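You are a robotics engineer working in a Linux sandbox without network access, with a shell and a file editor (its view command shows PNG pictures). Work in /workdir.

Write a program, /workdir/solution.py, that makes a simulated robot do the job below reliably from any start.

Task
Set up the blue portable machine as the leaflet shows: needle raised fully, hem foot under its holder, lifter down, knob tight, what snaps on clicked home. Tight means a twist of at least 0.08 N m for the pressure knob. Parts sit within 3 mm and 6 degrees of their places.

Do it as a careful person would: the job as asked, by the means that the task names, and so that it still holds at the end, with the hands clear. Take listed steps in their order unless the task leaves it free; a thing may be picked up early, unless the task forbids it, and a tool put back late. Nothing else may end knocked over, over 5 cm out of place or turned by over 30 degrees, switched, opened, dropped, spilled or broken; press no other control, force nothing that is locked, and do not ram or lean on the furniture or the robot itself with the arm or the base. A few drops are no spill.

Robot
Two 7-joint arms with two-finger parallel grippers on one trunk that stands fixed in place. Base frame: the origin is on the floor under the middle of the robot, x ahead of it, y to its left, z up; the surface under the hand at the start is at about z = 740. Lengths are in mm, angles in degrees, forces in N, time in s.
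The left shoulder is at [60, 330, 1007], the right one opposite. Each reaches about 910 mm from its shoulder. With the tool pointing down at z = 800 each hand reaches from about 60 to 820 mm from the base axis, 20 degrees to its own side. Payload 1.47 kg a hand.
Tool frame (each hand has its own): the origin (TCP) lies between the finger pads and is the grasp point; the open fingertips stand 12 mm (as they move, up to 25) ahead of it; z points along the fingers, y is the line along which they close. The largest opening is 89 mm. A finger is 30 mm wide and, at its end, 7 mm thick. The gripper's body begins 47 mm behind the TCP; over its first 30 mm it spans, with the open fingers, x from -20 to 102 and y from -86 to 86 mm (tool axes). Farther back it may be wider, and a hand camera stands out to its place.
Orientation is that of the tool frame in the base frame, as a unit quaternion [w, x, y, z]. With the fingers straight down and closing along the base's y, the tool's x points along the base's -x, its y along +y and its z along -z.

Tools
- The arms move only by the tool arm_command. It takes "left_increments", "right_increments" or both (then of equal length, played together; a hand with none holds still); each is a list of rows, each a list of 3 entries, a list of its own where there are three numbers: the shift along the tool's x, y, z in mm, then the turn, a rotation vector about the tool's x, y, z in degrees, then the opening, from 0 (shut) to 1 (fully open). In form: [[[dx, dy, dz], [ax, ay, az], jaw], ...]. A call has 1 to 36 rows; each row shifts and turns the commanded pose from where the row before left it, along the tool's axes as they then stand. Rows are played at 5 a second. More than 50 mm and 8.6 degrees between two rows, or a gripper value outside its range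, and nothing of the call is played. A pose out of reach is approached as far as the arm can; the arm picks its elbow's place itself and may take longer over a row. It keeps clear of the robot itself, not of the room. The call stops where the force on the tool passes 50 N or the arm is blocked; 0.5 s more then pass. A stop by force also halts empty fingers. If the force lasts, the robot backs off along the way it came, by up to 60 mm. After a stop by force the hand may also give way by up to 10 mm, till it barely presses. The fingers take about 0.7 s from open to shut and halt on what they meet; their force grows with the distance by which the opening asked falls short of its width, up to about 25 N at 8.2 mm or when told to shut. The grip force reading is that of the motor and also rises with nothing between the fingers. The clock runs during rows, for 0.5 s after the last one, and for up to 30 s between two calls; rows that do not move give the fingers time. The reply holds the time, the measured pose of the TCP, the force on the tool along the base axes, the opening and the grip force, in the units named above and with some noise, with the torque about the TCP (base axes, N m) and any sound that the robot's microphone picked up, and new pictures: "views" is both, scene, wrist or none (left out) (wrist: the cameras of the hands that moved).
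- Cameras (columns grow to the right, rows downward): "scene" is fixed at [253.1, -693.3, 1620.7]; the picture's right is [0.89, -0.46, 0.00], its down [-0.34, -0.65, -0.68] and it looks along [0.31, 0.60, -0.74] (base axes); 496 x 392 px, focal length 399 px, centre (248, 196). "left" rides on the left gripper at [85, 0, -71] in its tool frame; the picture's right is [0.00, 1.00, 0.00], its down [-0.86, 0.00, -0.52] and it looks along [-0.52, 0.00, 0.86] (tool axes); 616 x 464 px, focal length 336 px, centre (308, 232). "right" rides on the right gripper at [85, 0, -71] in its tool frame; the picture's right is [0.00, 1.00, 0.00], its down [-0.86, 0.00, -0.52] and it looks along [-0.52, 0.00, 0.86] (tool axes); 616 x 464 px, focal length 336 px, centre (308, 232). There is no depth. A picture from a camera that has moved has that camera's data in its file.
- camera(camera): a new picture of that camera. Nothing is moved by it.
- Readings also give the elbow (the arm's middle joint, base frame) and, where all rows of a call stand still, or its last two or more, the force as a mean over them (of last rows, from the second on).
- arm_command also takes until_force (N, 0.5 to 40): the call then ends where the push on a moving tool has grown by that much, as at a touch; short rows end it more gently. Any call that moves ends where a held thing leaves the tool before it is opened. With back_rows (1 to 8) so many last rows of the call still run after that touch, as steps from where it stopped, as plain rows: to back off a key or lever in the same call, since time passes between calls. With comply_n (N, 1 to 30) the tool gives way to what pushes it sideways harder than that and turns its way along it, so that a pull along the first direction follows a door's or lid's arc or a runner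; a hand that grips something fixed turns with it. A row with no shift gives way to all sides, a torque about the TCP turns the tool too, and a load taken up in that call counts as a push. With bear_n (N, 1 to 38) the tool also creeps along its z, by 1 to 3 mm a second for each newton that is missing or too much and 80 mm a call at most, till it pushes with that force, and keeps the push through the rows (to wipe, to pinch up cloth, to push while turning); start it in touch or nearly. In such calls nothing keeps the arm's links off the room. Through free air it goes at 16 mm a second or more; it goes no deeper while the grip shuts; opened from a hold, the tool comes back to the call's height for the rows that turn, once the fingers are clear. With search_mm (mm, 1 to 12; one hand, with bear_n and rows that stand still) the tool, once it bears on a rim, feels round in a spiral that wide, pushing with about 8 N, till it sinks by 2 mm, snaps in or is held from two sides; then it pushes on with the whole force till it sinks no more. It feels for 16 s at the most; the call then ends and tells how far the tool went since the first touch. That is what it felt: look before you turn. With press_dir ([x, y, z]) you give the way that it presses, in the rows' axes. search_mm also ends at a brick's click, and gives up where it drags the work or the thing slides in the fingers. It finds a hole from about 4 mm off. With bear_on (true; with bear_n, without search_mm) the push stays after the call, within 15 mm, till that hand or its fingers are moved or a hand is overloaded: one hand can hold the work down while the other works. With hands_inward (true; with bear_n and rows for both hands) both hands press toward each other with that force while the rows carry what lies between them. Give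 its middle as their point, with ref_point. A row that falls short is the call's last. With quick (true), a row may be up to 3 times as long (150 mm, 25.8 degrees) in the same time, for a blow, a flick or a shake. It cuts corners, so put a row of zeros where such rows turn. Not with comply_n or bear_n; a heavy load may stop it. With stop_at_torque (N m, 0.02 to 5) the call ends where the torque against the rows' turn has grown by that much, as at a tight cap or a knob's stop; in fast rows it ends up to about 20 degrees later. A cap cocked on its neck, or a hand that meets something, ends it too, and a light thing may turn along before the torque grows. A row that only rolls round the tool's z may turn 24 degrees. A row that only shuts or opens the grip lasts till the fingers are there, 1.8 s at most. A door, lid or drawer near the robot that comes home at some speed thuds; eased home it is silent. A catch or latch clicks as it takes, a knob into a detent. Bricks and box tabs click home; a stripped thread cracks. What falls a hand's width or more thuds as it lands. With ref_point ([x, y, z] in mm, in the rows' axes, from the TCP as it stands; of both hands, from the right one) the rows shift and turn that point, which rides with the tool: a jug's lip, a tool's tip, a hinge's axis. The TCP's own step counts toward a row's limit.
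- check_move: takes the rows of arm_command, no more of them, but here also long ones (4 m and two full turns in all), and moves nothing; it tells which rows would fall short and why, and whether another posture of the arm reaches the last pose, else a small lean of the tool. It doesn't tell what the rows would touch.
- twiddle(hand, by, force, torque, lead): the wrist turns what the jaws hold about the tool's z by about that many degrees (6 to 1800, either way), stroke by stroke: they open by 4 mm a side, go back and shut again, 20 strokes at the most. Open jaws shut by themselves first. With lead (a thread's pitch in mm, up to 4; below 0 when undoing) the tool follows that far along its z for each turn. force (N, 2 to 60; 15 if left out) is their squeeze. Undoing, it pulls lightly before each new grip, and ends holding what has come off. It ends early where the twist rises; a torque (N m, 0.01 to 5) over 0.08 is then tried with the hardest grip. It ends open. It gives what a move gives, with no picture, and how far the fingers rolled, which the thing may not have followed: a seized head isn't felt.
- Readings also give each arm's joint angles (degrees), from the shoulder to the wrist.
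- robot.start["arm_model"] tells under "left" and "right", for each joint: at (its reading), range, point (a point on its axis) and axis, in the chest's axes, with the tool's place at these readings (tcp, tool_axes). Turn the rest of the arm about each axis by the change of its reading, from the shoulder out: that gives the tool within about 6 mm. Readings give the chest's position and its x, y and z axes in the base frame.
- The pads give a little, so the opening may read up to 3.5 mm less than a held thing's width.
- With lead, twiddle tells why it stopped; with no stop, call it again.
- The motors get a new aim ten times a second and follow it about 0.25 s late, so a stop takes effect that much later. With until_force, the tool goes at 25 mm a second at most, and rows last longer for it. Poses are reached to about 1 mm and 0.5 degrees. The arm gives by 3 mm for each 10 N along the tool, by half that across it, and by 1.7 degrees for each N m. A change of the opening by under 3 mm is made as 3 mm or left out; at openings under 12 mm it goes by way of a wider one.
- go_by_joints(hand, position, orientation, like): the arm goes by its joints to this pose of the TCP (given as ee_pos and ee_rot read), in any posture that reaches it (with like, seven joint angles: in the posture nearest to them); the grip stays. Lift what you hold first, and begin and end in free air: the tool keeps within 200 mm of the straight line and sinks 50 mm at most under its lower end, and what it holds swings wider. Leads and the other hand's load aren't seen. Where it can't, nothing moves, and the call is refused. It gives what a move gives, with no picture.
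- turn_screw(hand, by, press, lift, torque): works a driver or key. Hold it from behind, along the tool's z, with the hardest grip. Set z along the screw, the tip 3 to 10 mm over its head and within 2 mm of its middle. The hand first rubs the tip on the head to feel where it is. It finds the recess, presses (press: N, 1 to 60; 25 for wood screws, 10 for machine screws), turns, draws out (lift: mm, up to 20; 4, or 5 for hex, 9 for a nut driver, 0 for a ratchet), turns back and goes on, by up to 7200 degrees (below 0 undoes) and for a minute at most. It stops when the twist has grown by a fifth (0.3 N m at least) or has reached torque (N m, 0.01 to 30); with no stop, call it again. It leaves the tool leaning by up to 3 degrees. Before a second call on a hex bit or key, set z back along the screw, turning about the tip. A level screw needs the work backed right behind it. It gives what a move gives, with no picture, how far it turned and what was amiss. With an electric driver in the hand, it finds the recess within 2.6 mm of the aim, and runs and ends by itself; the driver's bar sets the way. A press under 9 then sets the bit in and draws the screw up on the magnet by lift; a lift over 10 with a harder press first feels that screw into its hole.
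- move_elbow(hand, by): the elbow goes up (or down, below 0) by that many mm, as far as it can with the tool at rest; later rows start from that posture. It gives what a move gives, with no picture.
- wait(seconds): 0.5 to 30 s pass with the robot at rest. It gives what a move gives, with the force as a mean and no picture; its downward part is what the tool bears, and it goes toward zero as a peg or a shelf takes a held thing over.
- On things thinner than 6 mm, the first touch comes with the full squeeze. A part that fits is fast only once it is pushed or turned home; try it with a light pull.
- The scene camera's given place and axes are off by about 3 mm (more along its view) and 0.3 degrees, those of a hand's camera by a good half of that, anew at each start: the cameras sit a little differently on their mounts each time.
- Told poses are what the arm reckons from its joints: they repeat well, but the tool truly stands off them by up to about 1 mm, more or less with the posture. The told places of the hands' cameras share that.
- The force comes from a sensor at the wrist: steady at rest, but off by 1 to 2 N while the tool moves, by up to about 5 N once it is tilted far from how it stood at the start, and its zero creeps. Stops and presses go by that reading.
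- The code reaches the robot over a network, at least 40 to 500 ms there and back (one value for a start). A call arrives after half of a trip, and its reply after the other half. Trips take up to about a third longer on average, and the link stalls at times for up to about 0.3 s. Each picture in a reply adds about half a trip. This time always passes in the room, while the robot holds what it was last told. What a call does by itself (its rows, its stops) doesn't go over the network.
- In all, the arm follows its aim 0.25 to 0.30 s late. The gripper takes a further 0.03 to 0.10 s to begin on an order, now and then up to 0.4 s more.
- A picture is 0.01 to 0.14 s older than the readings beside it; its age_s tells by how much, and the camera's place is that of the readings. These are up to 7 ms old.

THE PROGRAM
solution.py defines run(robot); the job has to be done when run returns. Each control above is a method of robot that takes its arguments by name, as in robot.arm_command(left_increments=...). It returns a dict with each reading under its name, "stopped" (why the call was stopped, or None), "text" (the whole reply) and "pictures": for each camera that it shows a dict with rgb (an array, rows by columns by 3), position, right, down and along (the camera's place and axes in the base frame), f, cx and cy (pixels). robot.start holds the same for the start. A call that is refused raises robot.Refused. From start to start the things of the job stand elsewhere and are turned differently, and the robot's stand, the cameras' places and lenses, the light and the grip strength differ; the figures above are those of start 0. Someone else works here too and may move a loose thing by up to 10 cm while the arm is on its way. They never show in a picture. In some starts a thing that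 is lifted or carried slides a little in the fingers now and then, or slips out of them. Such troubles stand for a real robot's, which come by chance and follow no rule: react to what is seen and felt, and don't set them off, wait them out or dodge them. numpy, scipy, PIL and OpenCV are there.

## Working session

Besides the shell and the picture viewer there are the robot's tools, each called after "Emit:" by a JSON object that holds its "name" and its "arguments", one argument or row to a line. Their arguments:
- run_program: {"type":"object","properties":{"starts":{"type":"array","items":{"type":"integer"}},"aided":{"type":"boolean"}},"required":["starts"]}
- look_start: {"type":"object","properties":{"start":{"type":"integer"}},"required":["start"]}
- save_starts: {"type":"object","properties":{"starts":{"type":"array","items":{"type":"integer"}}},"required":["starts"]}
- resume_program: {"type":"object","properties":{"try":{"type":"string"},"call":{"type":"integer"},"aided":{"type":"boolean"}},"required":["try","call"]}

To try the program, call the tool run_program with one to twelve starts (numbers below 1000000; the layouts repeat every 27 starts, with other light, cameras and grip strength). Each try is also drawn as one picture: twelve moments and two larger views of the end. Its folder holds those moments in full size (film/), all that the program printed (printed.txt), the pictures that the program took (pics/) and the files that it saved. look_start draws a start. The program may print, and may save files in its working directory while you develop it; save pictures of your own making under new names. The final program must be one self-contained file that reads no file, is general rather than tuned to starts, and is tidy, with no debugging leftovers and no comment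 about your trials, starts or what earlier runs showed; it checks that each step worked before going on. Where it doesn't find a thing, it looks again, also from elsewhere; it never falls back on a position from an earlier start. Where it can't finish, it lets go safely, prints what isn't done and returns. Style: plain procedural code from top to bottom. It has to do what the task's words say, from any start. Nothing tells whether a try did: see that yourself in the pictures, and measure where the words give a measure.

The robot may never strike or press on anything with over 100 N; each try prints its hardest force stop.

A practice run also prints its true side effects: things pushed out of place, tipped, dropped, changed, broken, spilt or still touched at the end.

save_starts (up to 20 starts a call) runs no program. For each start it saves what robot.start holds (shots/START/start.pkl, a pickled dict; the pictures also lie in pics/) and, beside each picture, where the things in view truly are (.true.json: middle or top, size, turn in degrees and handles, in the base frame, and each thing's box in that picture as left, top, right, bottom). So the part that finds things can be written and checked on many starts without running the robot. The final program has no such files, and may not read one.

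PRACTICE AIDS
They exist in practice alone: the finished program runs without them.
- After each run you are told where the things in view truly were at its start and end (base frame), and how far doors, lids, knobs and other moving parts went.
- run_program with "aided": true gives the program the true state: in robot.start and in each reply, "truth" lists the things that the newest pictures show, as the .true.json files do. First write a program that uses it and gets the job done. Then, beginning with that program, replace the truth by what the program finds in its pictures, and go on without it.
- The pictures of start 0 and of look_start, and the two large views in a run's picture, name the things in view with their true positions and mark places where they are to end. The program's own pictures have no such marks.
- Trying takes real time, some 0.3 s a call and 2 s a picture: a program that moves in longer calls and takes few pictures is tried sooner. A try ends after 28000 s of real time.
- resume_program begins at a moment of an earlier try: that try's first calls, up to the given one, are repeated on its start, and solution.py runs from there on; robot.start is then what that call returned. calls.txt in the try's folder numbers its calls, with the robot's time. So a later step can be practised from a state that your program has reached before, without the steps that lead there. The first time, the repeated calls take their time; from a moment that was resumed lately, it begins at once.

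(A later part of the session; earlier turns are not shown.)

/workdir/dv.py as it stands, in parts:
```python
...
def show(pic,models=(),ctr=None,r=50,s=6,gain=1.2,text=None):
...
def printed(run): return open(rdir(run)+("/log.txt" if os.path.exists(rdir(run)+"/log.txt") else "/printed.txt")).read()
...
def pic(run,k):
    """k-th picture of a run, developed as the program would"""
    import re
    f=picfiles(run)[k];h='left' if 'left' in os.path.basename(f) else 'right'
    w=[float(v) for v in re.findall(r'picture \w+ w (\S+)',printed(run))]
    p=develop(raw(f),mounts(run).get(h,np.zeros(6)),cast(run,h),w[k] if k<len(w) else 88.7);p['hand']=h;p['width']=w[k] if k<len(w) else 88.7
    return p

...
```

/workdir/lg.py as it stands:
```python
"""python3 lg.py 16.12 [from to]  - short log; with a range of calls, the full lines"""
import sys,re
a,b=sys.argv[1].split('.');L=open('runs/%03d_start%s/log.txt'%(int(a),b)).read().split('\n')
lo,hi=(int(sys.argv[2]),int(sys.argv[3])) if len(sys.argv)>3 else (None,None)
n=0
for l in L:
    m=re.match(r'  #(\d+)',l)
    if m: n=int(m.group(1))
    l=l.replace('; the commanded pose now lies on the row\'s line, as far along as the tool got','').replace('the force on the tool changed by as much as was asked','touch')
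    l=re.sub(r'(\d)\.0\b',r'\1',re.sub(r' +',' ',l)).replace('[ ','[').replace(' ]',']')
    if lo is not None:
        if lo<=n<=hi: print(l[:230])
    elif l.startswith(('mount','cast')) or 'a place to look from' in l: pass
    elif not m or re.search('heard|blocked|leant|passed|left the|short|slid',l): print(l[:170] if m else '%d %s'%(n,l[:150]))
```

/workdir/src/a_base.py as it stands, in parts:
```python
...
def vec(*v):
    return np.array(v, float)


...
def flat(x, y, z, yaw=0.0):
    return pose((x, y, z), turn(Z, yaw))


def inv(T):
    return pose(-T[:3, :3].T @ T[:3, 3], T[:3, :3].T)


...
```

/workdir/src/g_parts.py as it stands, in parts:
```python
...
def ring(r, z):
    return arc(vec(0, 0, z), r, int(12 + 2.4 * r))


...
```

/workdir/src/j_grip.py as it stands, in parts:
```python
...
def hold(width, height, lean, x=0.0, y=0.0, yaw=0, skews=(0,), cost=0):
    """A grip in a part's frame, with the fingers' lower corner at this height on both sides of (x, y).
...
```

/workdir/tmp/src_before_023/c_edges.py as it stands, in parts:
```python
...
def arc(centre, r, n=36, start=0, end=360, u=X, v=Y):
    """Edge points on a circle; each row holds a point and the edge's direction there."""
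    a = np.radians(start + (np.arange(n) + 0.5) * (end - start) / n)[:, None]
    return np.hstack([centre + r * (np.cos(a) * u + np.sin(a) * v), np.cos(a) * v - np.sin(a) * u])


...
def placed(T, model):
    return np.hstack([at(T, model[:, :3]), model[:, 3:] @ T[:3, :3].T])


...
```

```bash
cd /workdir && ls runs/032_start1 | grep -v dbg_ | head -40; python3 lg.py 32.1 736 770 | cut -c1-260; cat runs/032_start1/printed.txt | tail -30 | cut -c1-300
```

```text
calls.txt
film
film.png
log.txt
pics
printed.txt
solution.py
state_0023.pkl
state_0055.pkl
state_0088.pkl
state_0129.pkl
state_0175.pkl
state_0211.pkl
state_0395.pkl
state_0444.pkl
state_0481.pkl
state_0524.pkl
state_0559.pkl
state_0596.pkl
state_0630.pkl
state_0664.pkl
state_0703.pkl
state_0736.pkl
 #736 t1108 r [622.7 -197.4 989.9] F [-0.4 -0.7 0.8] tz 0.02 w 88.8 
===== fit hem foot call 736 t 1108 cpu 63
 #737 t1112 r [440.1 -313.3 1129.9] F [-0.3 -0.5 0.9] tz 0.03 w 88.8 travel 
 #738 t1114 l [546.6 491.8 942.9] F [0.1 0.3 0.4] tz -0.00 w 34 travel 
 #739 t1116 l [410. 439.5 846.9] F [0.1 0. -0.1] tz -0.01 w 34 
 #740 t1118 l [409.9 429.3 816.5] F [0.2 0.2 0.] tz -0.01 w 34 the left forearm leant on something, up to 21 N | stopped (left hand): the arm was blocked
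begin_at the hem foot 0.4s stopped (left hand): the arm was blocked; the commanded pose is now the measured one
!! Trying again: stopped (left hand): the arm was blocked; the commanded pose is now the measured one
 #741 t1120 l [409.7 428.2 857.] F [0.2 0.1 -0.3] tz -0.01 w 34 travel 
 #742 t1122 l [541.2 484.3 943.5] F [0.3 0.1 0.2] tz -0.00 w 34 
 #743 t1124 l [439.6 313.3 1129.5] F [0.6 0.2 0.1] tz -0.00 w 34 
 #744 t1126 r [554.9 30.6 1135.3] F [-0.3 -0.2 0.8] tz 0.01 w 88.8 travel 
begin_at a place to look from 0.2s ('right', 'cost 79', 'head 0 lean 31', [41, 8, 2, 89, -24, 61, 51])
 #745 t1127 r [554.5 29.8 1135.5] F [0. -0.3 0.6] tz 0.02 w 88.8 
 #746 P85 picture right w 88.8
 #747 t1129 r [580.9 -4.6 1175.2] F [-0.4 -0.4 0.7] tz 0.03 w 88.8 travel 
begin_at a place to look from 0.0s ('right', 'cost 76', 'head 0 lean 31', [46, 9, -8, 82, -19, 65, 42])
 #748 t1130 r [580.5 -5.8 1175.2] F [-0.6 -0.4 0.5] tz 0.03 w 88.8 
 #749 P86 picture right w 88.8
 OTHER POSTURE [46, 9, -8, 83, -19, 65, 42] [37, 6, -1, 97, -22, 53, 46] [45, 6, -9, 97, -21, 53, 46]
 #750 t1132 r [581.5 -19. 1105.7] F [-0.1 -0.2 0.8] tz 0.01 w 88.8 travel 
begin_at a place to look from 0.0s ('right', 'cost 73', 'head 0 lean 31', [45, 6, -9, 97, -21, 53, 46])
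 #751 t1132 r [581.7 -18.8 1105.9] F [-0.2 -0.5 0.7] tz 0.02 w 88.8 
 #752 P87 picture right w 88.8
 #753 t1134 r [439.6 -313.5 1129.6] F [-0.3 -0.5 0.8] tz 0.03 w 88.8 travel 
 #754 t1136 l [555.1 250. 1135.5] F [0.4 0. 0.3] tz -0.01 w 34 travel 
begin_at a place to look from 0.1s ('left', 'cost 63', 'head 0 lean 31', [8, -18, 3, 119, -7, 49, 14])
 #755 t1137 l [555.1 250.1 1135.6] F [0.2 0.4 0.4] tz -0.00 w 34 
 #756 P88 picture left w 34
 #757 t1138 l [583.8 88.4 1175.4] F [0.2 0. -0.1] tz -0.01 w 34 travel 
begin_at a place to look from 0.1s ('left', 'cost 78', 'head -14 lean 31', [15, -3, 11, 98, -7, 55, 14])
 #758 t1139 l [583.7 88.7 1175.6] F [0.3 0.1 0.2] tz -0.01 w 34 
 #759 P89 picture left w 34
machine [591.9, 83.23, 740, -0.07]
 #760 t1142 l [664.3 421. 911.5] F [0.3 0.2 0.1] tz -0.01 w 34 travel 
 #761 t1144 l [410.2 439.5 847.5] F [0.4 0.1 -0.2] tz -0.01 w 34 
 #762 t1146 l [409.9 429.3 818.5] F [0.4 0. -0.1] tz -0.02 w 34 the left forearm leant on something, up to 26 N | stopped (left hand): the arm was blocked
begin_at the hem foot 0.3s stopped (left hand): the arm was blocked; the commanded pose is now the measured one
!! Trying again: stopped (left hand): the arm was blocked; the commanded pose is now the measured one
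 #763 t1148 l [550.3 482.2 917.1] F [0.2 0.5 0.2] tz -0.00 w 34 travel 
 #764 t1151 l [440. 313.4 1129.6] F [0.5 0.2 0.5] tz -0.01 w 34 
 OTHER POSTURE [6, -43, -2, 138, -4, 54, 6] [46, 8, -3, 89, -23, 61, 50] [39, 8, 4, 89, -24, 61, 50]
 #765 t1153 r [555. 28.2 1135.2] F [0. -0.8 0.5] tz 0.02 w 88.8 travel 
begin_at a place to look from 0.1s ('right', 'cost 79', 'head 0 lean 31', [39, 8, 4, 89, -24, 61, 50])
 #766 t1155 r [554.3 29.8 1135.7] F [0.2 -0.5 0.6] tz 0.03 w 88.8 
 #767 P90 picture right w 88.8
 OTHER POSTURE [39, 8, 4, 89, -24, 61, 51] [41, 8, -4, 84, -20, 64, 42] [35, 8, 3, 84, -21, 64, 42]
 #768 t1156 r [582.1 -12.3 1174.7] F [-0.1 -0.8 0.9] tz 0.02 w 88.8 travel 
begin_at a place to look from 0.1s ('right', 'cost 73', 'head 0 lean 31', [35, 8, 3, 84, -21, 64, 42])
 #769 t1157 r [582. -12.5 1175.1] F [-0.1 -0.6 0.7] tz 0.03 w 88.8 
 #770 P91 picture right w 88.8
 OTHER POSTURE [35, 8, 3, 84, -21, 64, 43] [40, 6, -4, 97, -22, 53, 46] [34, 6, 2, 97, -23, 53, 46]
Trying again: stopped (left hand): the arm was blocked; the commanded pose is now the measured one
Trying again: stopped (left hand): the arm was blocked; the commanded pose is now the measured one
Trying again: stopped (left hand): the arm was blocked; the commanded pose is now the measured one
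Trying again: stopped (left hand): the arm was blocked; the commanded pose is now the measured one
Trying again: the blue machine is not to be seen
Giving up: stopped (left hand): the arm was blocked; the commanded pose is now the measured one. Not done: hem foot, lifter.
```

```bash
cd /workdir && python3 lg.py 32.5 24 62 | cut -c1-260
```

```text
 #24 P6 picture left w 88.9
notice 3.1s bobbin(586,169,744|0 1.00 red) bobbin(525,170,743|0 0.99 ) case(596,239,745|0 0.82) foot(520,240,755|0 0.75) cover(479,357,738|126 0.72) knob(637,152,744|0 0.69)
===== fit bobbin case call 24 t 46 cpu 17
 #25 t53 l [535. 290.5 812.7] F [-0.2 -0.5 0.5] tz -0.03 w 88.9 travel 
begin_at the bobbin case 0.6s ('left', 'cost 60', 'head -39 lean 52', [-23, 30, 0, 141, -69, -48, 10])
 #26 t54 l [535. 290.4 812.7] F [-0.3 -0.3 0.6] tz -0.03 w 88.9 
 #27 t56 l [535. 290.4 812.7] F [-0.3 -0.3 0.4] tz -0.03 w 88.9 
 #28 P7 picture left w 88.9
notice 0.7s bobbin(585,169,743|0 1.00 red) bobbin(525,169,743|0 1.00 ) case(595,239,743|0 0.95) knob(637,152,743|0 0.64)
locate case [595.7 239.4 744. 0. 0. 0.] 0.96 
 #29 t59 l [587.7 245.4 796.5] F [0. -0.4 0.3] tz -0.03 w 44.4 
 #30 t60 l [587.5 245.5 796.3] F [-0.3 -0.5 0.3] tz -0.02 w 44.4 
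 #31 P8 picture left w 44.4
locate case [596. 239.4 744. 0. 0. -0.] 0.89 
 #32 t62 l [588.1 247. 796.3] F [-0.3 -0.4 0.6] tz -0.03 w 44.4 
 #33 t63 l [587.4 245.5 778.3] F [-0.5 -0.3 0.3] tz -0.02 w 44.4 until_force=6 
 #34 t65 l [587.3 245.5 778.2] F [-0.4 0. 0.8] tz -0.03 w 44.4 
 #35 t66 l [588.1 247. 778.3] F [-0.2 -0.1 0.7] tz -0.03 w 44.4 
 #36 t67 l [588.3 246.1 778.4] F [-0.6 -0.1 0.5] tz -0.02 w 44.4 
 #37 t69 l [588.2 246.1 778.3] F [-0.2 -0.3 0.7] tz -0.03 w 32.3 
 #38 t71 l [588.1 246.1 798.6] F [-0.3 -0.1 0.6] tz -0.03 w 32.3 
 #39 t72 l [587.9 246.2 823.9] F [-0.3 -0.3 0.4] tz -0.03 w 32.3 
 #40 t74 l [498.8 259.2 864.3] F [-0.2 -0.6 0.5] tz -0.03 w 31.9 travel 
 #41 t76 l [589.4 204.6 911.4] F [-0.6 -0.2 0.7] tz -0.04 w 31.9 
 #42 t78 l [616.2 145.9 941.9] F [-0.8 -0.6 0.5] tz -0.04 w 31.9 
 #43 t80 l [574.6 88.7 936.9] F [-1. -1. 0.3] tz -0.04 w 31.9 
 #44 t82 l [461.1 39.6 892.6] F [-1. -0.6 0.3] tz -0.02 w 31.9 
 #45 t83 l [534.4 -12.7 852.7] F [-1.2 -0.3 0.2] tz -0.03 w 31.9 
begin_at the place of the bobbin case 0.3s ('left', 'cost 65', 'head 0 lean 52', [56, 37, 2, 111, 87, -43, -42])
 #46 t84 l [534.2 -13.1 852.7] F [-0.9 -0.5 0.4] tz -0.04 w 31.9 
 #47 P9 picture left w 31.9
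held moved [-0.5 0.1 0.8 -0. -11.1 -0.] 0.83
marks [0.9 -1.9 0.8 -0.1] 0.85 M [593.9 -15.4 740.8] -0.18
 #48 t86 l [590.5 -18. 848.3] F [-5.7 0.3 2.2] tz -0.11 w 31.7 
 #49 t88 l [589.7 -16.1 847.9] F [-5.9 -1.1 3.1] tz 0.02 w 31.7 
 #50 t89 l [589.7 -16.1 847.8] F [-6.1 -1.1 3.5] tz 0.01 w 31.7 
 #51 P10 picture left w 31.7
held moved [-0.9 0.2 0.5 0. 0. -0.] 0.73
 #52 t91 l [591.7 -14.7 823.8] F [-6.9 0.3 6.1] tz -0.00 w 31.7 
 #53 t92 l [592.1 -15.1 823.7] F [-5.3 0.5 6.1] tz -0.04 w 31.2 
 #54 t94 l [592.2 -14.8 823.8] F [-6.5 1.2 7.6] tz -0.11 w 31.2 
 #55 t95 l [592.3 -14.8 823.8] F [-6.3 2.2 7.3] tz -0.11 w 31.2 
 height 10.1
 #56 t97 l [591.5 -15.1 821.4] F [-4.7 0.9 0.] tz -0.02 w 31.2 until_force=6 stopped in row 4 (left hand): touch
 height 7.8
 #57 t102 l [589.6 -14.7 814.6] F [-0.6 -1. 0.6] tz -0.02 w 31.2 bear_n=10 search_mm=4 the left tool went since the first touch: [-2.4, 0.4, -6.1] | stopped in row 6 (left hand): it sank and bears again, or is held from two sides
 #58 t104 l [589.4 -14.9 814.6] F [-0.7 -0.3 0.4] tz -0.02 w 31.2 bear_n=1 
 height 1.1
 #59 t105 l [589.5 -15.2 814.6] F [-0.7 -0.5 1.2] tz -0.04 w 31.2 until_force=6 stopped in row 2 (left hand): touch
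 height 1.1
 height 1.1
 #60 t107 l [589.5 -15.2 814.6] F [-0.7 -0.4 0.4] tz -0.01 w 40 
 #61 t108 l [589.4 -15. 845.7] F [-0.7 -0.2 0.1] tz -0.01 w 40 
 #62 t110 l [544. -14.5 853.3] F [-0.8 -0.4 0.2] tz -0.02 w 40 
begin_at the place of the bobbin case 0.0s no arm reaches the place of the bobbin case
inspect no arm reaches the place of the bobbin case 0.73
!! Trying again: no arm reaches the place of the bobbin case
begin_at the place of the bobbin case 0.0s no arm reaches the place of the bobbin case
inspect no arm reaches the place of the bobbin case 0.73
!! Trying again: no arm reaches the place of the bobbin case
begin_at the place of the bobbin case 0.0s no arm reaches the place of the bobbin case
inspect no arm reaches the place of the bobbin case 0.73
!! Trying again: no arm reaches the place of the bobbin case
begin_at the place of the bobbin case 0.0s no arm reaches the place of the bobbin case
inspect no arm reaches the place of the bobbin case 0.73
!! Trying again: no arm reaches the place of the bobbin case
begin_at the place of the bobbin case 0.0s no arm reaches the place of the bobbin case
inspect no arm reaches the place of the bobbin case 0.73
!! Trying again: no arm reaches the place of the bobbin case
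begin_at the place of the bobbin case 0.0s no arm reaches the place of the bobbin case
inspect no arm reaches the place of the bobbin case 0.73
!! Giving up: no arm reaches the place of the bobbin case. Not done: bobbin case, wound bobbin, hook cover, bed extension, empty bobbin, pressure knob, left spool post, right spool post, left felt, right felt, red reel, yellow ree
```

```bash
cd /workdir && grep -l "held thing\|thud" runs/0*/log.txt; grep -n "held thing\|thud" runs/0*/log.txt | cut -c1-220; grep -n "held moved" runs/03[0-2]*/log.txt | awk -F'[][]' '{split($2,a," "); m=0; for(i=1;i<=6;i++){v=a[i]<0?-a[i]:a[i]; if(v>m)m=v}; if(m>2.5) print $0}' | cut -c1-200
```

```text
runs/022_start13/log.txt
runs/026_start7/log.txt
runs/027_start7/log.txt
runs/030_start4/log.txt
runs/032_start13/log.txt
runs/032_start14/log.txt
runs/032_start2/log.txt
runs/032_start8/log.txt
runs/022_start13/log.txt:68:  #55 t139 l [ 509.7   93.3 1060.2] F [-0.8 -0.9  0.1] tz -0.03 w 0.0  heard: thud | stopped (left hand): the held thing left the tool
runs/026_start7/log.txt:89:  #74 t209 l [370.4  90.7 775.2] F [-3.2  4.8  0.7] tz -0.01 w 0.0  stopped in row 3 (left hand): the held thing left the tool
runs/027_start7/log.txt:64:  #54 t186 l [366.2 101.  765.9] F [-3.   4.1  0.8] tz -0.01 w 0.0  stopped in row 2 (left hand): the held thing left the tool
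runs/030_start4/log.txt:163:  #114 t158 l [298.1 187.6 854.8] F [-0.1 -0.1 -0.4] tz -0.00 w 0.0 travel stopped (left hand): the held thing left the tool
runs/030_start4/log.txt:164:begin_at the place of the hook cover 0.6s stopped (left hand): the held thing left the tool; the commanded pose is now the measured one
runs/030_start4/log.txt:165:!! Trying again: stopped (left hand): the held thing left the tool; the commanded pose is now the measured one
runs/032_start13/log.txt:1168:  #839 t1580 l [553.  118.2 905.8] F [2.1 0.4 2. ] tz -0.02 w 0.0  heard: thud | stopped (left hand): the held thing left the tool
runs/032_start13/log.txt:1169:begin_at a place to look from 0.4s stopped (left hand): the held thing left the tool; the commanded pose is now the measured one
runs/032_start13/log.txt:1170:!! While clearing the hands: stopped (left hand): the held thing left the tool; the commanded pose is now the measured one
runs/032_start14/log.txt:159:  #109 t149 l [ 467.4  146.5 1028.8] F [-1.6 -0.3  0.3] tz 0.02 w 0.0  heard: thud | stopped (left hand): the held thing left the tool
runs/032_start14/log.txt:160:begin_at the place of the hook cover 0.5s stopped (left hand): the held thing left the tool; the commanded pose is now the measured one
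runs/032_start14/log.txt:161:!! Trying again: stopped (left hand): the held thing left the tool; the commanded pose is now the measured one
runs/032_start2/log.txt:656:  #482 t859 r [ 635.5 -134.2 1029.6] F [-0.3 -0.2 -0.2] tz -0.02 w 12.8  heard: thud
runs/032_start8/log.txt:1034:  #757 t1227 r [507.8 305.7 838.9] F [ 0.  -1.  -1.9] tz -0.02 w 0.0 travel stopped (right hand): the held thing left the tool
runs/032_start8/log.txt:1035:begin_at the place of the hem foot 0.2s stopped (right hand): the held thing left the tool; the commanded pose is now the measured one
runs/032_start8/log.txt:1036:!! Trying again: stopped (right hand): the held thing left the tool; the commanded pose is now the measured one
runs/032_start0/log.txt:558:held moved [-0.   0.2 -4.   0.1 -0.1  0. ] 0.92
runs/032_start0/log.txt:682:held moved [-0.9  0.3 -5.8  0.   0.4 -0. ] 0.94
runs/032_start10/log.txt:189:held moved [-4.9  0.1  0.3 -0.3 16.6 -1. ] 0.56
runs/032_start10/log.txt:199:held moved [-3.9 -0.   0.3 -0.3 16.9 -1. ] 0.56
runs/032_start14/log.txt:264:held moved [ 2.3  0.2 -3.7  0.3 -3.  -0.2] 0.96
runs/032_start2/log.txt:630:held moved [ 6.5  0.1 -9.6  0.  -4.7  0. ] 0.62
runs/032_start5/log.txt:70:held moved [ -0.5   0.1   0.8  -0.  -11.1  -0. ] 0.83
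runs/032_start9/log.txt:584:held moved [ 6.9  0.  -9.1 -0.  -7.9 -0. ] 0.62
```

```bash
cd /workdir && python3 lg.py 32.2 439 505 | cut -c1-220
```

```text
 #439 P45 picture right w 34.4
inspect [-0.1 0.3 1.3 0.1 0. -0.] 0.99
fitted pressure knob [-0.1 0.3 1.3 0.1 0. -0.] clicks 2
===== fit left spool post call 439 t 792 cpu 38
 #440 t795 r [528.1 -75.6 1084.4] F [-0.2 -0.3 0.4] tz -0.03 w 34.4 travel 
 #441 t797 r [656.2 -298.4 1049.1] F [-0.2 -0.3 0.3] tz -0.01 w 34.4 
 #442 t799 r [553.7 -398.2 916.4] F [-0.4 -0.2 0.4] tz -0.01 w 34.4 
 #443 t801 r [642.6 -410.6 877.] F [-0.5 -0.2 0.3] tz -0.02 w 34.4 
begin_at the left spool post 0.3s ('right', 'cost 61', 'head 8 lean 42', [-8, 25, -18, 115, -94, -27, 74])
 #444 t803 r [643.2 -410.1 876.] F [-0.4 -0.3 0.2] tz -0.01 w 88.8 
 #445 t804 r [643.1 -410.1 876.2] F [-0.3 -0.3 0.2] tz -0.02 w 88.8 
 #446 P46 picture right w 88.8
notice 0.6s post(709,-399,747|0 0.98) reel(653,-345,744|0 0.92 red) reel(649,-410,743|0 0.88 yellow) cap(588,-405,750|0 0.88) cap(590,-341,744|0 0.76) post(713,-350,746|0 0.46)
locate post [709.7 -400. 747. -0. 0. -0.] 1.00 
 #447 t807 r [702.9 -400.5 861.5] F [-0.4 -0.4 0.4] tz -0.01 w 18.4 
 #448 t808 r [702.8 -400.5 861.5] F [-0.5 -0.2 0.2] tz -0.01 w 18.4 
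 #449 P47 picture right w 18.4
locate post [709.8 -400. 747. -0. -0. 0.] 0.82 
 #450 t809 r [704.1 -401.1 861.4] F [-0.6 -0.2 0.1] tz -0.01 w 18.4 
 #451 t812 r [704.7 -401.3 789.4] F [-0.3 -0.2 0.6] tz -0.00 w 18.4 until_force=6 
 #452 t814 r [704.8 -401.5 789.8] F [-0.3 -0.4 0.5] tz -0.01 w 18.4 
 #453 t815 r [704. -400.9 788.5] F [-0.6 -0.2 0.4] tz -0.00 w 18.4 
 #454 t816 r [703.7 -400.7 789.7] F [-0.4 -0.2 0.] tz -0.00 w 18.4 
 #455 t817 r [703.8 -401. 789.7] F [-0.3 -0.8 0.5] tz -0.01 w 5.2 
 #456 t819 r [704.3 -400.8 810.8] F [-0.4 -0.4 0.1] tz 0.00 w 5.2 
 #457 t820 r [703.6 -401.1 835.2] F [-0.6 -0.4 0.1] tz -0.00 w 5.2 
 #458 t822 r [703.9 -402.4 926.9] F [-0.7 -0.2 0.] tz -0.00 w 5.2 travel 
 refused [3, 35, -29, 87, -116, -36, 109] [6, 21, -17, 101, -85, -18, 83] it found no way there; nothing moved
 #459 t825 r [746.8 -294.2 1037.5] F [-0.2 -0.5 0.4] tz -0.01 w 5.2 
 #460 t826 r [706.1 -218.3 1083.4] F [-0.2 -0.2 0.4] tz -0.03 w 5.2 
 #461 t828 r [593.9 -140.5 1048.6] F [-0.6 -0.2 0.1] tz -0.01 w 5.2 
begin_at the place of the left spool post 0.3s ('right', 'cost 19', 'head 8 lean 42', [14, -7, 6, 129, -24, 18, 32])
 #462 t829 r [594.4 -140.8 1048.6] F [-0.4 -0.4 0.] tz -0.01 w 5.2 
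 #463 P48 picture right w 5.2
held moved [6.5 0.1 -9.6 0. -4.7 0.] 0.62
marks [0.3 0.5 -0.2 0.2] 0.88 M [590.3 -14.2 739.8] 0.46
 #464 t831 r [640.1 -133.5 1052.] F [-0.4 -0.4 0.] tz -0.01 w 5.2 
 #465 t832 r [640. -133.4 1052.] F [-0.3 -0.4 0.1] tz -0.01 w 5.2 
 #466 P49 picture right w 5.2
held moved [-0. 0.2 -0.2 -0.1 0.2 -0.] 0.60
 #467 t833 r [639.2 -133.6 1045.8] F [-1.2 0.5 3.6] tz 0.01 w 5.2 
 #468 t834 r [639.8 -133.4 1045.9] F [-3.1 -0.7 7.] tz -0.01 w 5.2 
 #469 t835 r [639.4 -133.4 1045.9] F [-3.9 0. 9.9] tz 0.01 w 5.2 
 #470 t836 r [639.8 -133.4 1045.9] F [-5.7 -0.6 13.3] tz -0.01 w 5.2 
 #471 t837 r [639.8 -133.5 1045.8] F [-6. -0.1 17.5] tz 0.01 w 5.2 
 #472 t838 r [640.3 -133.5 1045.8] F [-4.9 -0.6 20.] tz -0.00 w 5.2 
 #473 t840 r [640.3 -133.6 1045.8] F [-4.9 -0.1 22.9] tz 0.02 w 5.2 
 #474 t840 r [640.6 -133.4 1045.8] F [-3.8 -0.6 24.9] tz 0.00 w 5.2 
 height 14.6
 #475 t842 r [641.9 -133.7 1044.3] F [-0.1 -0.3 0.] tz -0.01 w 5.2 until_force=6 stopped in row 4 (right hand): touch
 height 13.1
 #476 t850 r [636.5 -134. 1031.3] F [0. 0.1 0.7] tz -0.01 w 5.2 bear_n=10 search_mm=4 the right tool went since the first touch: [-5.7, -0.7, -8] | stopped in row 6 (right hand): it sank and bears again, or is held from 
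 #477 t852 r [636.5 -134. 1031.3] F [-0.2 -0.3 2.] tz -0.01 w 5.2 bear_n=1 
 height 0.2
 #478 t853 r [636.4 -134. 1031.3] F [-1.1 -0.7 4.6] tz -0.02 w 5.2 until_force=6 
 #479 t854 r [636.5 -134. 1031.3] F [0.2 -0.1 2.5] tz -0.01 w 5.2 
 height 0.2
 #480 t857 r [635.8 -134.3 1031.3] F [-6. -3. 18.6] tz -0.05 w 5.2 until_force=24 
 #481 t858 r [636.4 -134. 1031.4] F [0.4 -0.2 3.5] tz -0.02 w 5.2 
 height 0.3
 #482 t859 r [635.5 -134.2 1029.6] F [-0.3 -0.2 -0.2] tz -0.02 w 12.8 heard: thud
 #483 t860 r [635.5 -134.1 1050.6] F [-0.5 -0.4 -0.4] tz -0.01 w 12.8 
 #484 t862 r [592.3 -141.1 1058.] F [-0.2 -0.1 -0.3] tz -0.02 w 12.8 
begin_at the place of the left spool post 0.1s ('right', 'cost 55', 'head 8 lean 37', [15, -7, 5, 124, -15, 26, 24])
 #485 t862 r [592.7 -141. 1058.5] F [-0.3 -0.3 0.1] tz -0.02 w 12.8 
 #486 P50 picture right w 12.8
inspect [-1.8 -0.6 5.9 0.1 -0.5 -0.] 0.51
 #487 t865 r [645.4 -132.5 1040.7] F [-0.3 0. 0.1] tz -0.01 w 7.9 
 #488 t866 r [644.8 -133. 1018.6] F [-0.4 -0.1 0.1] tz -0.01 w 7.9 until_force=5 
 #489 t870 r [644.4 -132.7 1016.7] F [-6.4 -3. 15.8] tz -0.06 w 7.9 until_force=28 
 #490 t870 r [644.8 -131.7 1016.6] F [-0.5 0. 0.2] tz -0.01 w 7.9 
 #491 t872 r [644.7 -133.6 1040.] F [-0.4 -0.1 -0.3] tz -0.02 w 7.9 
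 #492 t873 r [592. -140.8 1058.5] F [-0.7 -0.3 -0.4] tz -0.01 w 12.8 
pressed 28
begin_at the place of the left spool post 0.1s ('right', 'cost 61', 'head 8 lean 37', [15, -7, 6, 125, -16, 26, 24])
 #493 t874 r [592.4 -140.8 1059.3] F [-0.4 -0.4 0.] tz -0.01 w 12.8 
 #494 P51 picture right w 12.8
inspect [-1.8 -0.7 5.8 0.1 -0.5 -0.] 0.49
 #495 t877 r [644.4 -133. 1040.1] F [-0.7 -0.5 0.] tz -0.02 w 7.9 
 #496 t878 r [644.3 -132.5 1018.1] F [-0.2 0. -0.1] tz -0.02 w 7.9 until_force=5 
 #497 t882 r [644.5 -132.2 1016.4] F [-7.5 -3.5 20.1] tz -0.07 w 7.9 until_force=36 
 #498 t883 r [644.8 -131.5 1016.7] F [-0.9 -0.3 0.5] tz -0.03 w 7.9 
 #499 t884 r [644. -133.2 1039.] F [-0.2 -0.1 0.1] tz -0.01 w 7.9 
 #500 t886 r [592.4 -140.6 1059.5] F [-0.6 -0.1 0.] tz -0.02 w 12.8 
pressed 36
begin_at the place of the left spool post 0.1s ('right', 'cost 61', 'head 8 lean 37', [15, -7, 6, 125, -15, 26, 24])
 #501 t887 r [592.6 -140.7 1059.3] F [-0.5 0. 0.1] tz -0.02 w 12.8 
 #502 P52 picture right w 12.8
inspect [-1.7 -0.7 5.9 0.1 -0.4 -0.] 0.51
!! Trying again: the left spool post does not click
begin_at the place of the left spool post 0.1s ('right', 'cost 60', 'head 8 lean 37', [14, -7, 6, 125, -15, 26, 24])
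 #503 t888 r [592.6 -140.7 1059.3] F [-0.3 -0.2 -0.3] tz -0.02 w 12.8 
 #504 P53 picture right w 12.8
inspect [-1.7 -0.7 5.9 0.1 -0.4 -0.] 0.53
 #505 t890 r [644.5 -133.7 1040.5] F [-0.6 -0.2 0.] tz -0.02 w 7.9 
```

```bash
cd /workdir && python3 lg.py 32.9 385 430 | cut -c1-200 | grep -v "^ #.* w [0-9.]* $" ; python3 - <<'E'
from dv import *
ims=[]
for run,k in (('32.2',48),('32.2',49),('32.0',None),):
    if k is None:
        import re
        L=printed(run); sec=L.split('===== fit left spool post')[1]; k=int(re.findall(r'P(\d+) picture',sec)[2])
    p=pic(run,k); ims.append(show(p,ctr=vec(308,260),r=200,s=1.5,text='%s %d'%(run,k)))
cv2.imwrite('tmp/o.png',np.hstack(ims))
E
```

```text
 #388 t664 r [645.1 -296.1 984.2] F [0.6 0.3 0.3] tz 0.02 w 5.2 travel 
begin_at the place of the left spool post 0.2s ('right', 'cost 6', 'head 28 lean 42', [23, 13, 6, 106, -3, 19, 2])
 #392 P41 picture right w 5.2
held moved [-0. -0. -0. -0. 0.2 -0.] 0.54
marks [-0.8 0.2 0. 0.1] 0.96 M [642.1 135.7 740.] 0.17
 #396 P42 picture right w 5.2
held moved [-0.6 -0.4 -0.2 0.1 0.4 0.] 0.44
 #404 t683 r [693.7 15.3 1036.5] F [-3.8 -0.7 1.2] tz 0.08 w 5.2 stopped in row 2 (right hand): the arm was blocked
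 #405 t684 r [694.8 15.9 1038.4] F [-3.4 0.3 -1.1] tz 0.10 w 5.2 until_force=10 
 #407 t688 r [653.9 -9.4 1049.7] F [0.9 0.6 -0.2] tz 0.04 w 5.2 until_force=10 
!! Trying again: stopped in row 2 (right hand): the arm was blocked; the commanded pose is now the measured one
 #408 t690 r [603.3 28.9 1083.7] F [0.6 -0.5 -0.1] tz 0.03 w 5.2 travel 
 OTHER POSTURE [32, 11, 4, 98, -14, 40, 26] [46, 8, -3, 89, -23, 61, 50] [40, 8, 3, 89, -24, 61, 51]
begin_at a place to look from 0.1s ('right', 'cost 78', 'head 0 lean 31', [40, 8, 3, 89, -24, 61, 51])
 #411 P43 picture right w 5.2
machine [642.39, 135.32, 740, 0.13]
 #412 t694 r [601.4 31.1 1083.5] F [0.2 0.2 -0.3] tz 0.03 w 5.2 travel 
begin_at the place of the left spool post 0.1s ('right', 'cost 7', 'head 28 lean 42', [23, 13, 6, 107, -4, 18, 2])
 #415 P44 picture right w 5.2
held moved [-0.4 -0.2 -0. 0.1 0. 0.] 0.52
marks [0.2 0.2 0. 0.1] 0.97 M [642.5 135.5 740.] 0.19
 #419 P45 picture right w 5.2
held moved [0.1 -0.2 -0.1 0. -0.1 0.] 0.52
 #423 t707 r [695.1 17.9 1039.5] F [1. 0.3 -0.3] tz 0.03 w 5.2 stopped in row 3 (right hand): the arm was blocked
 #424 t708 r [694.5 14.5 1041.2] F [0.8 0. -0.2] tz 0.03 w 5.2 until_force=10 
 #425 t710 r [651.6 -8.8 1049.7] F [0.6 0.3 -0.1] tz 0.04 w 5.2 until_force=10 
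!! Trying again: stopped in row 3 (right hand): the arm was blocked; the commanded pose is now the measured one
 #426 t712 r [603.3 28.8 1083.7] F [0.4 0. 0.4] tz 0.02 w 5.2 travel 
 OTHER POSTURE [32, 10, 3, 98, -14, 40, 26] [46, 8, -3, 89, -23, 61, 50] [40, 8, 3, 89, -24, 61, 51]
begin_at a place to look from 0.1s ('right', 'cost 78', 'head 0 lean 31', [40, 8, 3, 89, -24, 61, 51])
 #429 P46 picture right w 5.2
machine [642.25, 135.38, 740, 0.17]
 #430 t716 r [600.2 31.9 1084.1] F [0.7 -0.2 0.1] tz 0.02 w 5.2 travel 
```

View /workdir/tmp/o.png

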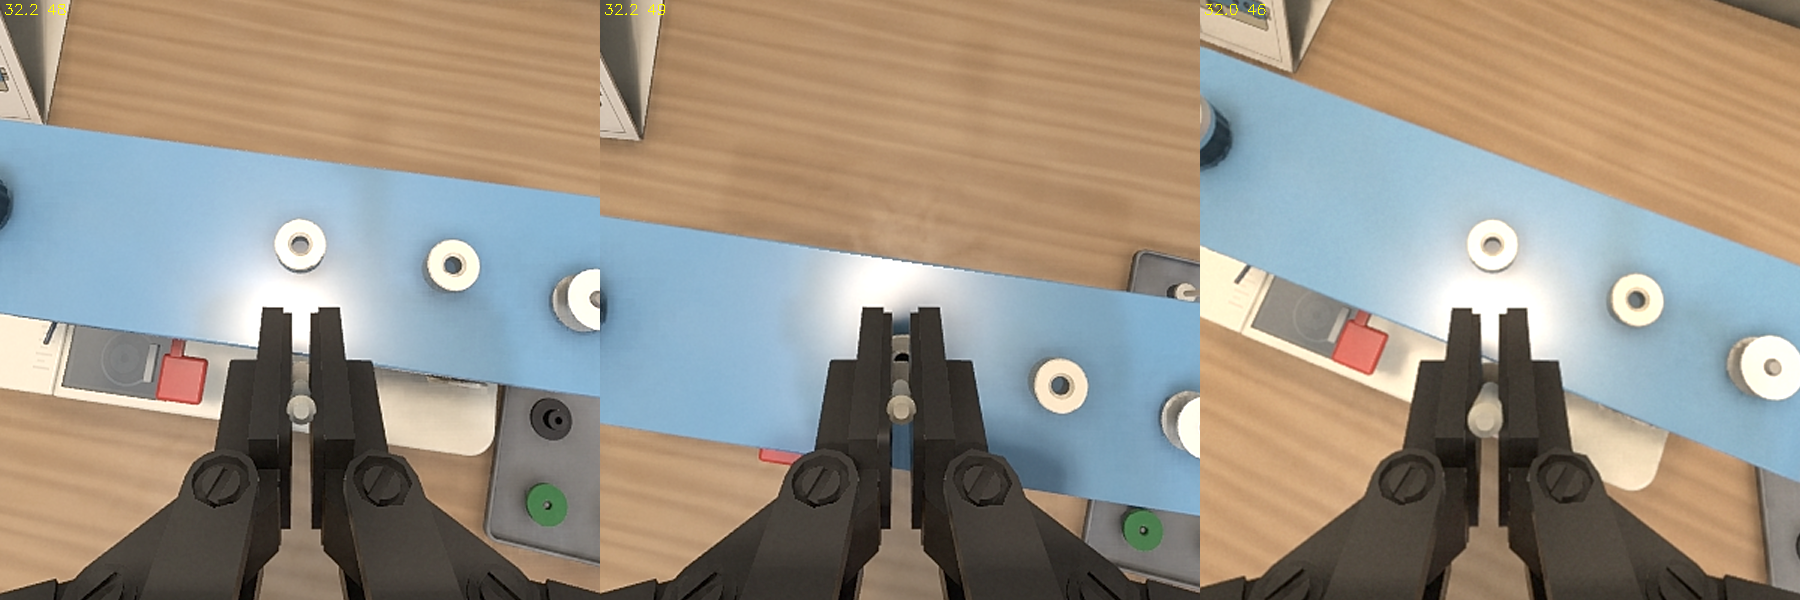

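```bash
cd /workdir && grep -n "held moved\|picture" runs/032_start9/log.txt | sed -n 55,75p | cut -c1-100; python3 - <<'E'
from dv import *
ims=[]
g=hold(6,14,42)['G']
for run,k in (('32.2',48),('32.2',49),('32.0',46),('32.9',44),('32.9',47),('32.9',48)):
    p=pic(run,k); 
    P=p['tool']@inv(g)
    e=np.vstack([ring(2.85,74),arc(13*Z,7.9,90)])
    a=show(p,ctr=vec(308,315),r=45,s=6,gain=1.5,text='%s %d'%(run,k))
    b=show(p,[placed(P,e),placed(P@flat(0,0,-10),e)],ctr=vec(308,315),r=45,s=6,gain=1.5)
    ims.append(np.vstack([a[:,120:420],b[:,120:420]]))
cv2.imwrite('tmp/o.png',np.hstack(ims))
E
```

```text
527:held moved [-0.  -0.  -0.  -0.   0.2 -0. ] 0.54
532:  #396 P42 picture right w 5.2
533:held moved [-0.6 -0.4 -0.2  0.1  0.4  0. ] 0.44
551:  #411 P43 picture right w 5.2
557:  #415 P44 picture right w 5.2
558:held moved [-0.4 -0.2 -0.   0.1  0.   0. ] 0.52
563:  #419 P45 picture right w 5.2
564:held moved [ 0.1 -0.2 -0.1  0.  -0.1  0. ] 0.52
577:  #429 P46 picture right w 5.2
583:  #433 P47 picture right w 4.7
584:held moved [ 6.9  0.  -9.1 -0.  -7.9 -0. ] 0.62
588:  #436 P48 picture right w 4.7
589:held moved [ 0.  -0.   0.1  0.  -0.  -0. ] 0.69
605:  #448 P49 picture right w 12.7
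616:  #456 P50 picture right w 12.7
627:  #464 P51 picture right w 12.7
632:  #466 P52 picture right w 12.7
643:  #474 P53 picture right w 12.7
654:  #482 P54 picture right w 12.7
659:  #484 P55 picture right w 12.7
670:  #492 P56 picture right w 13.5
```

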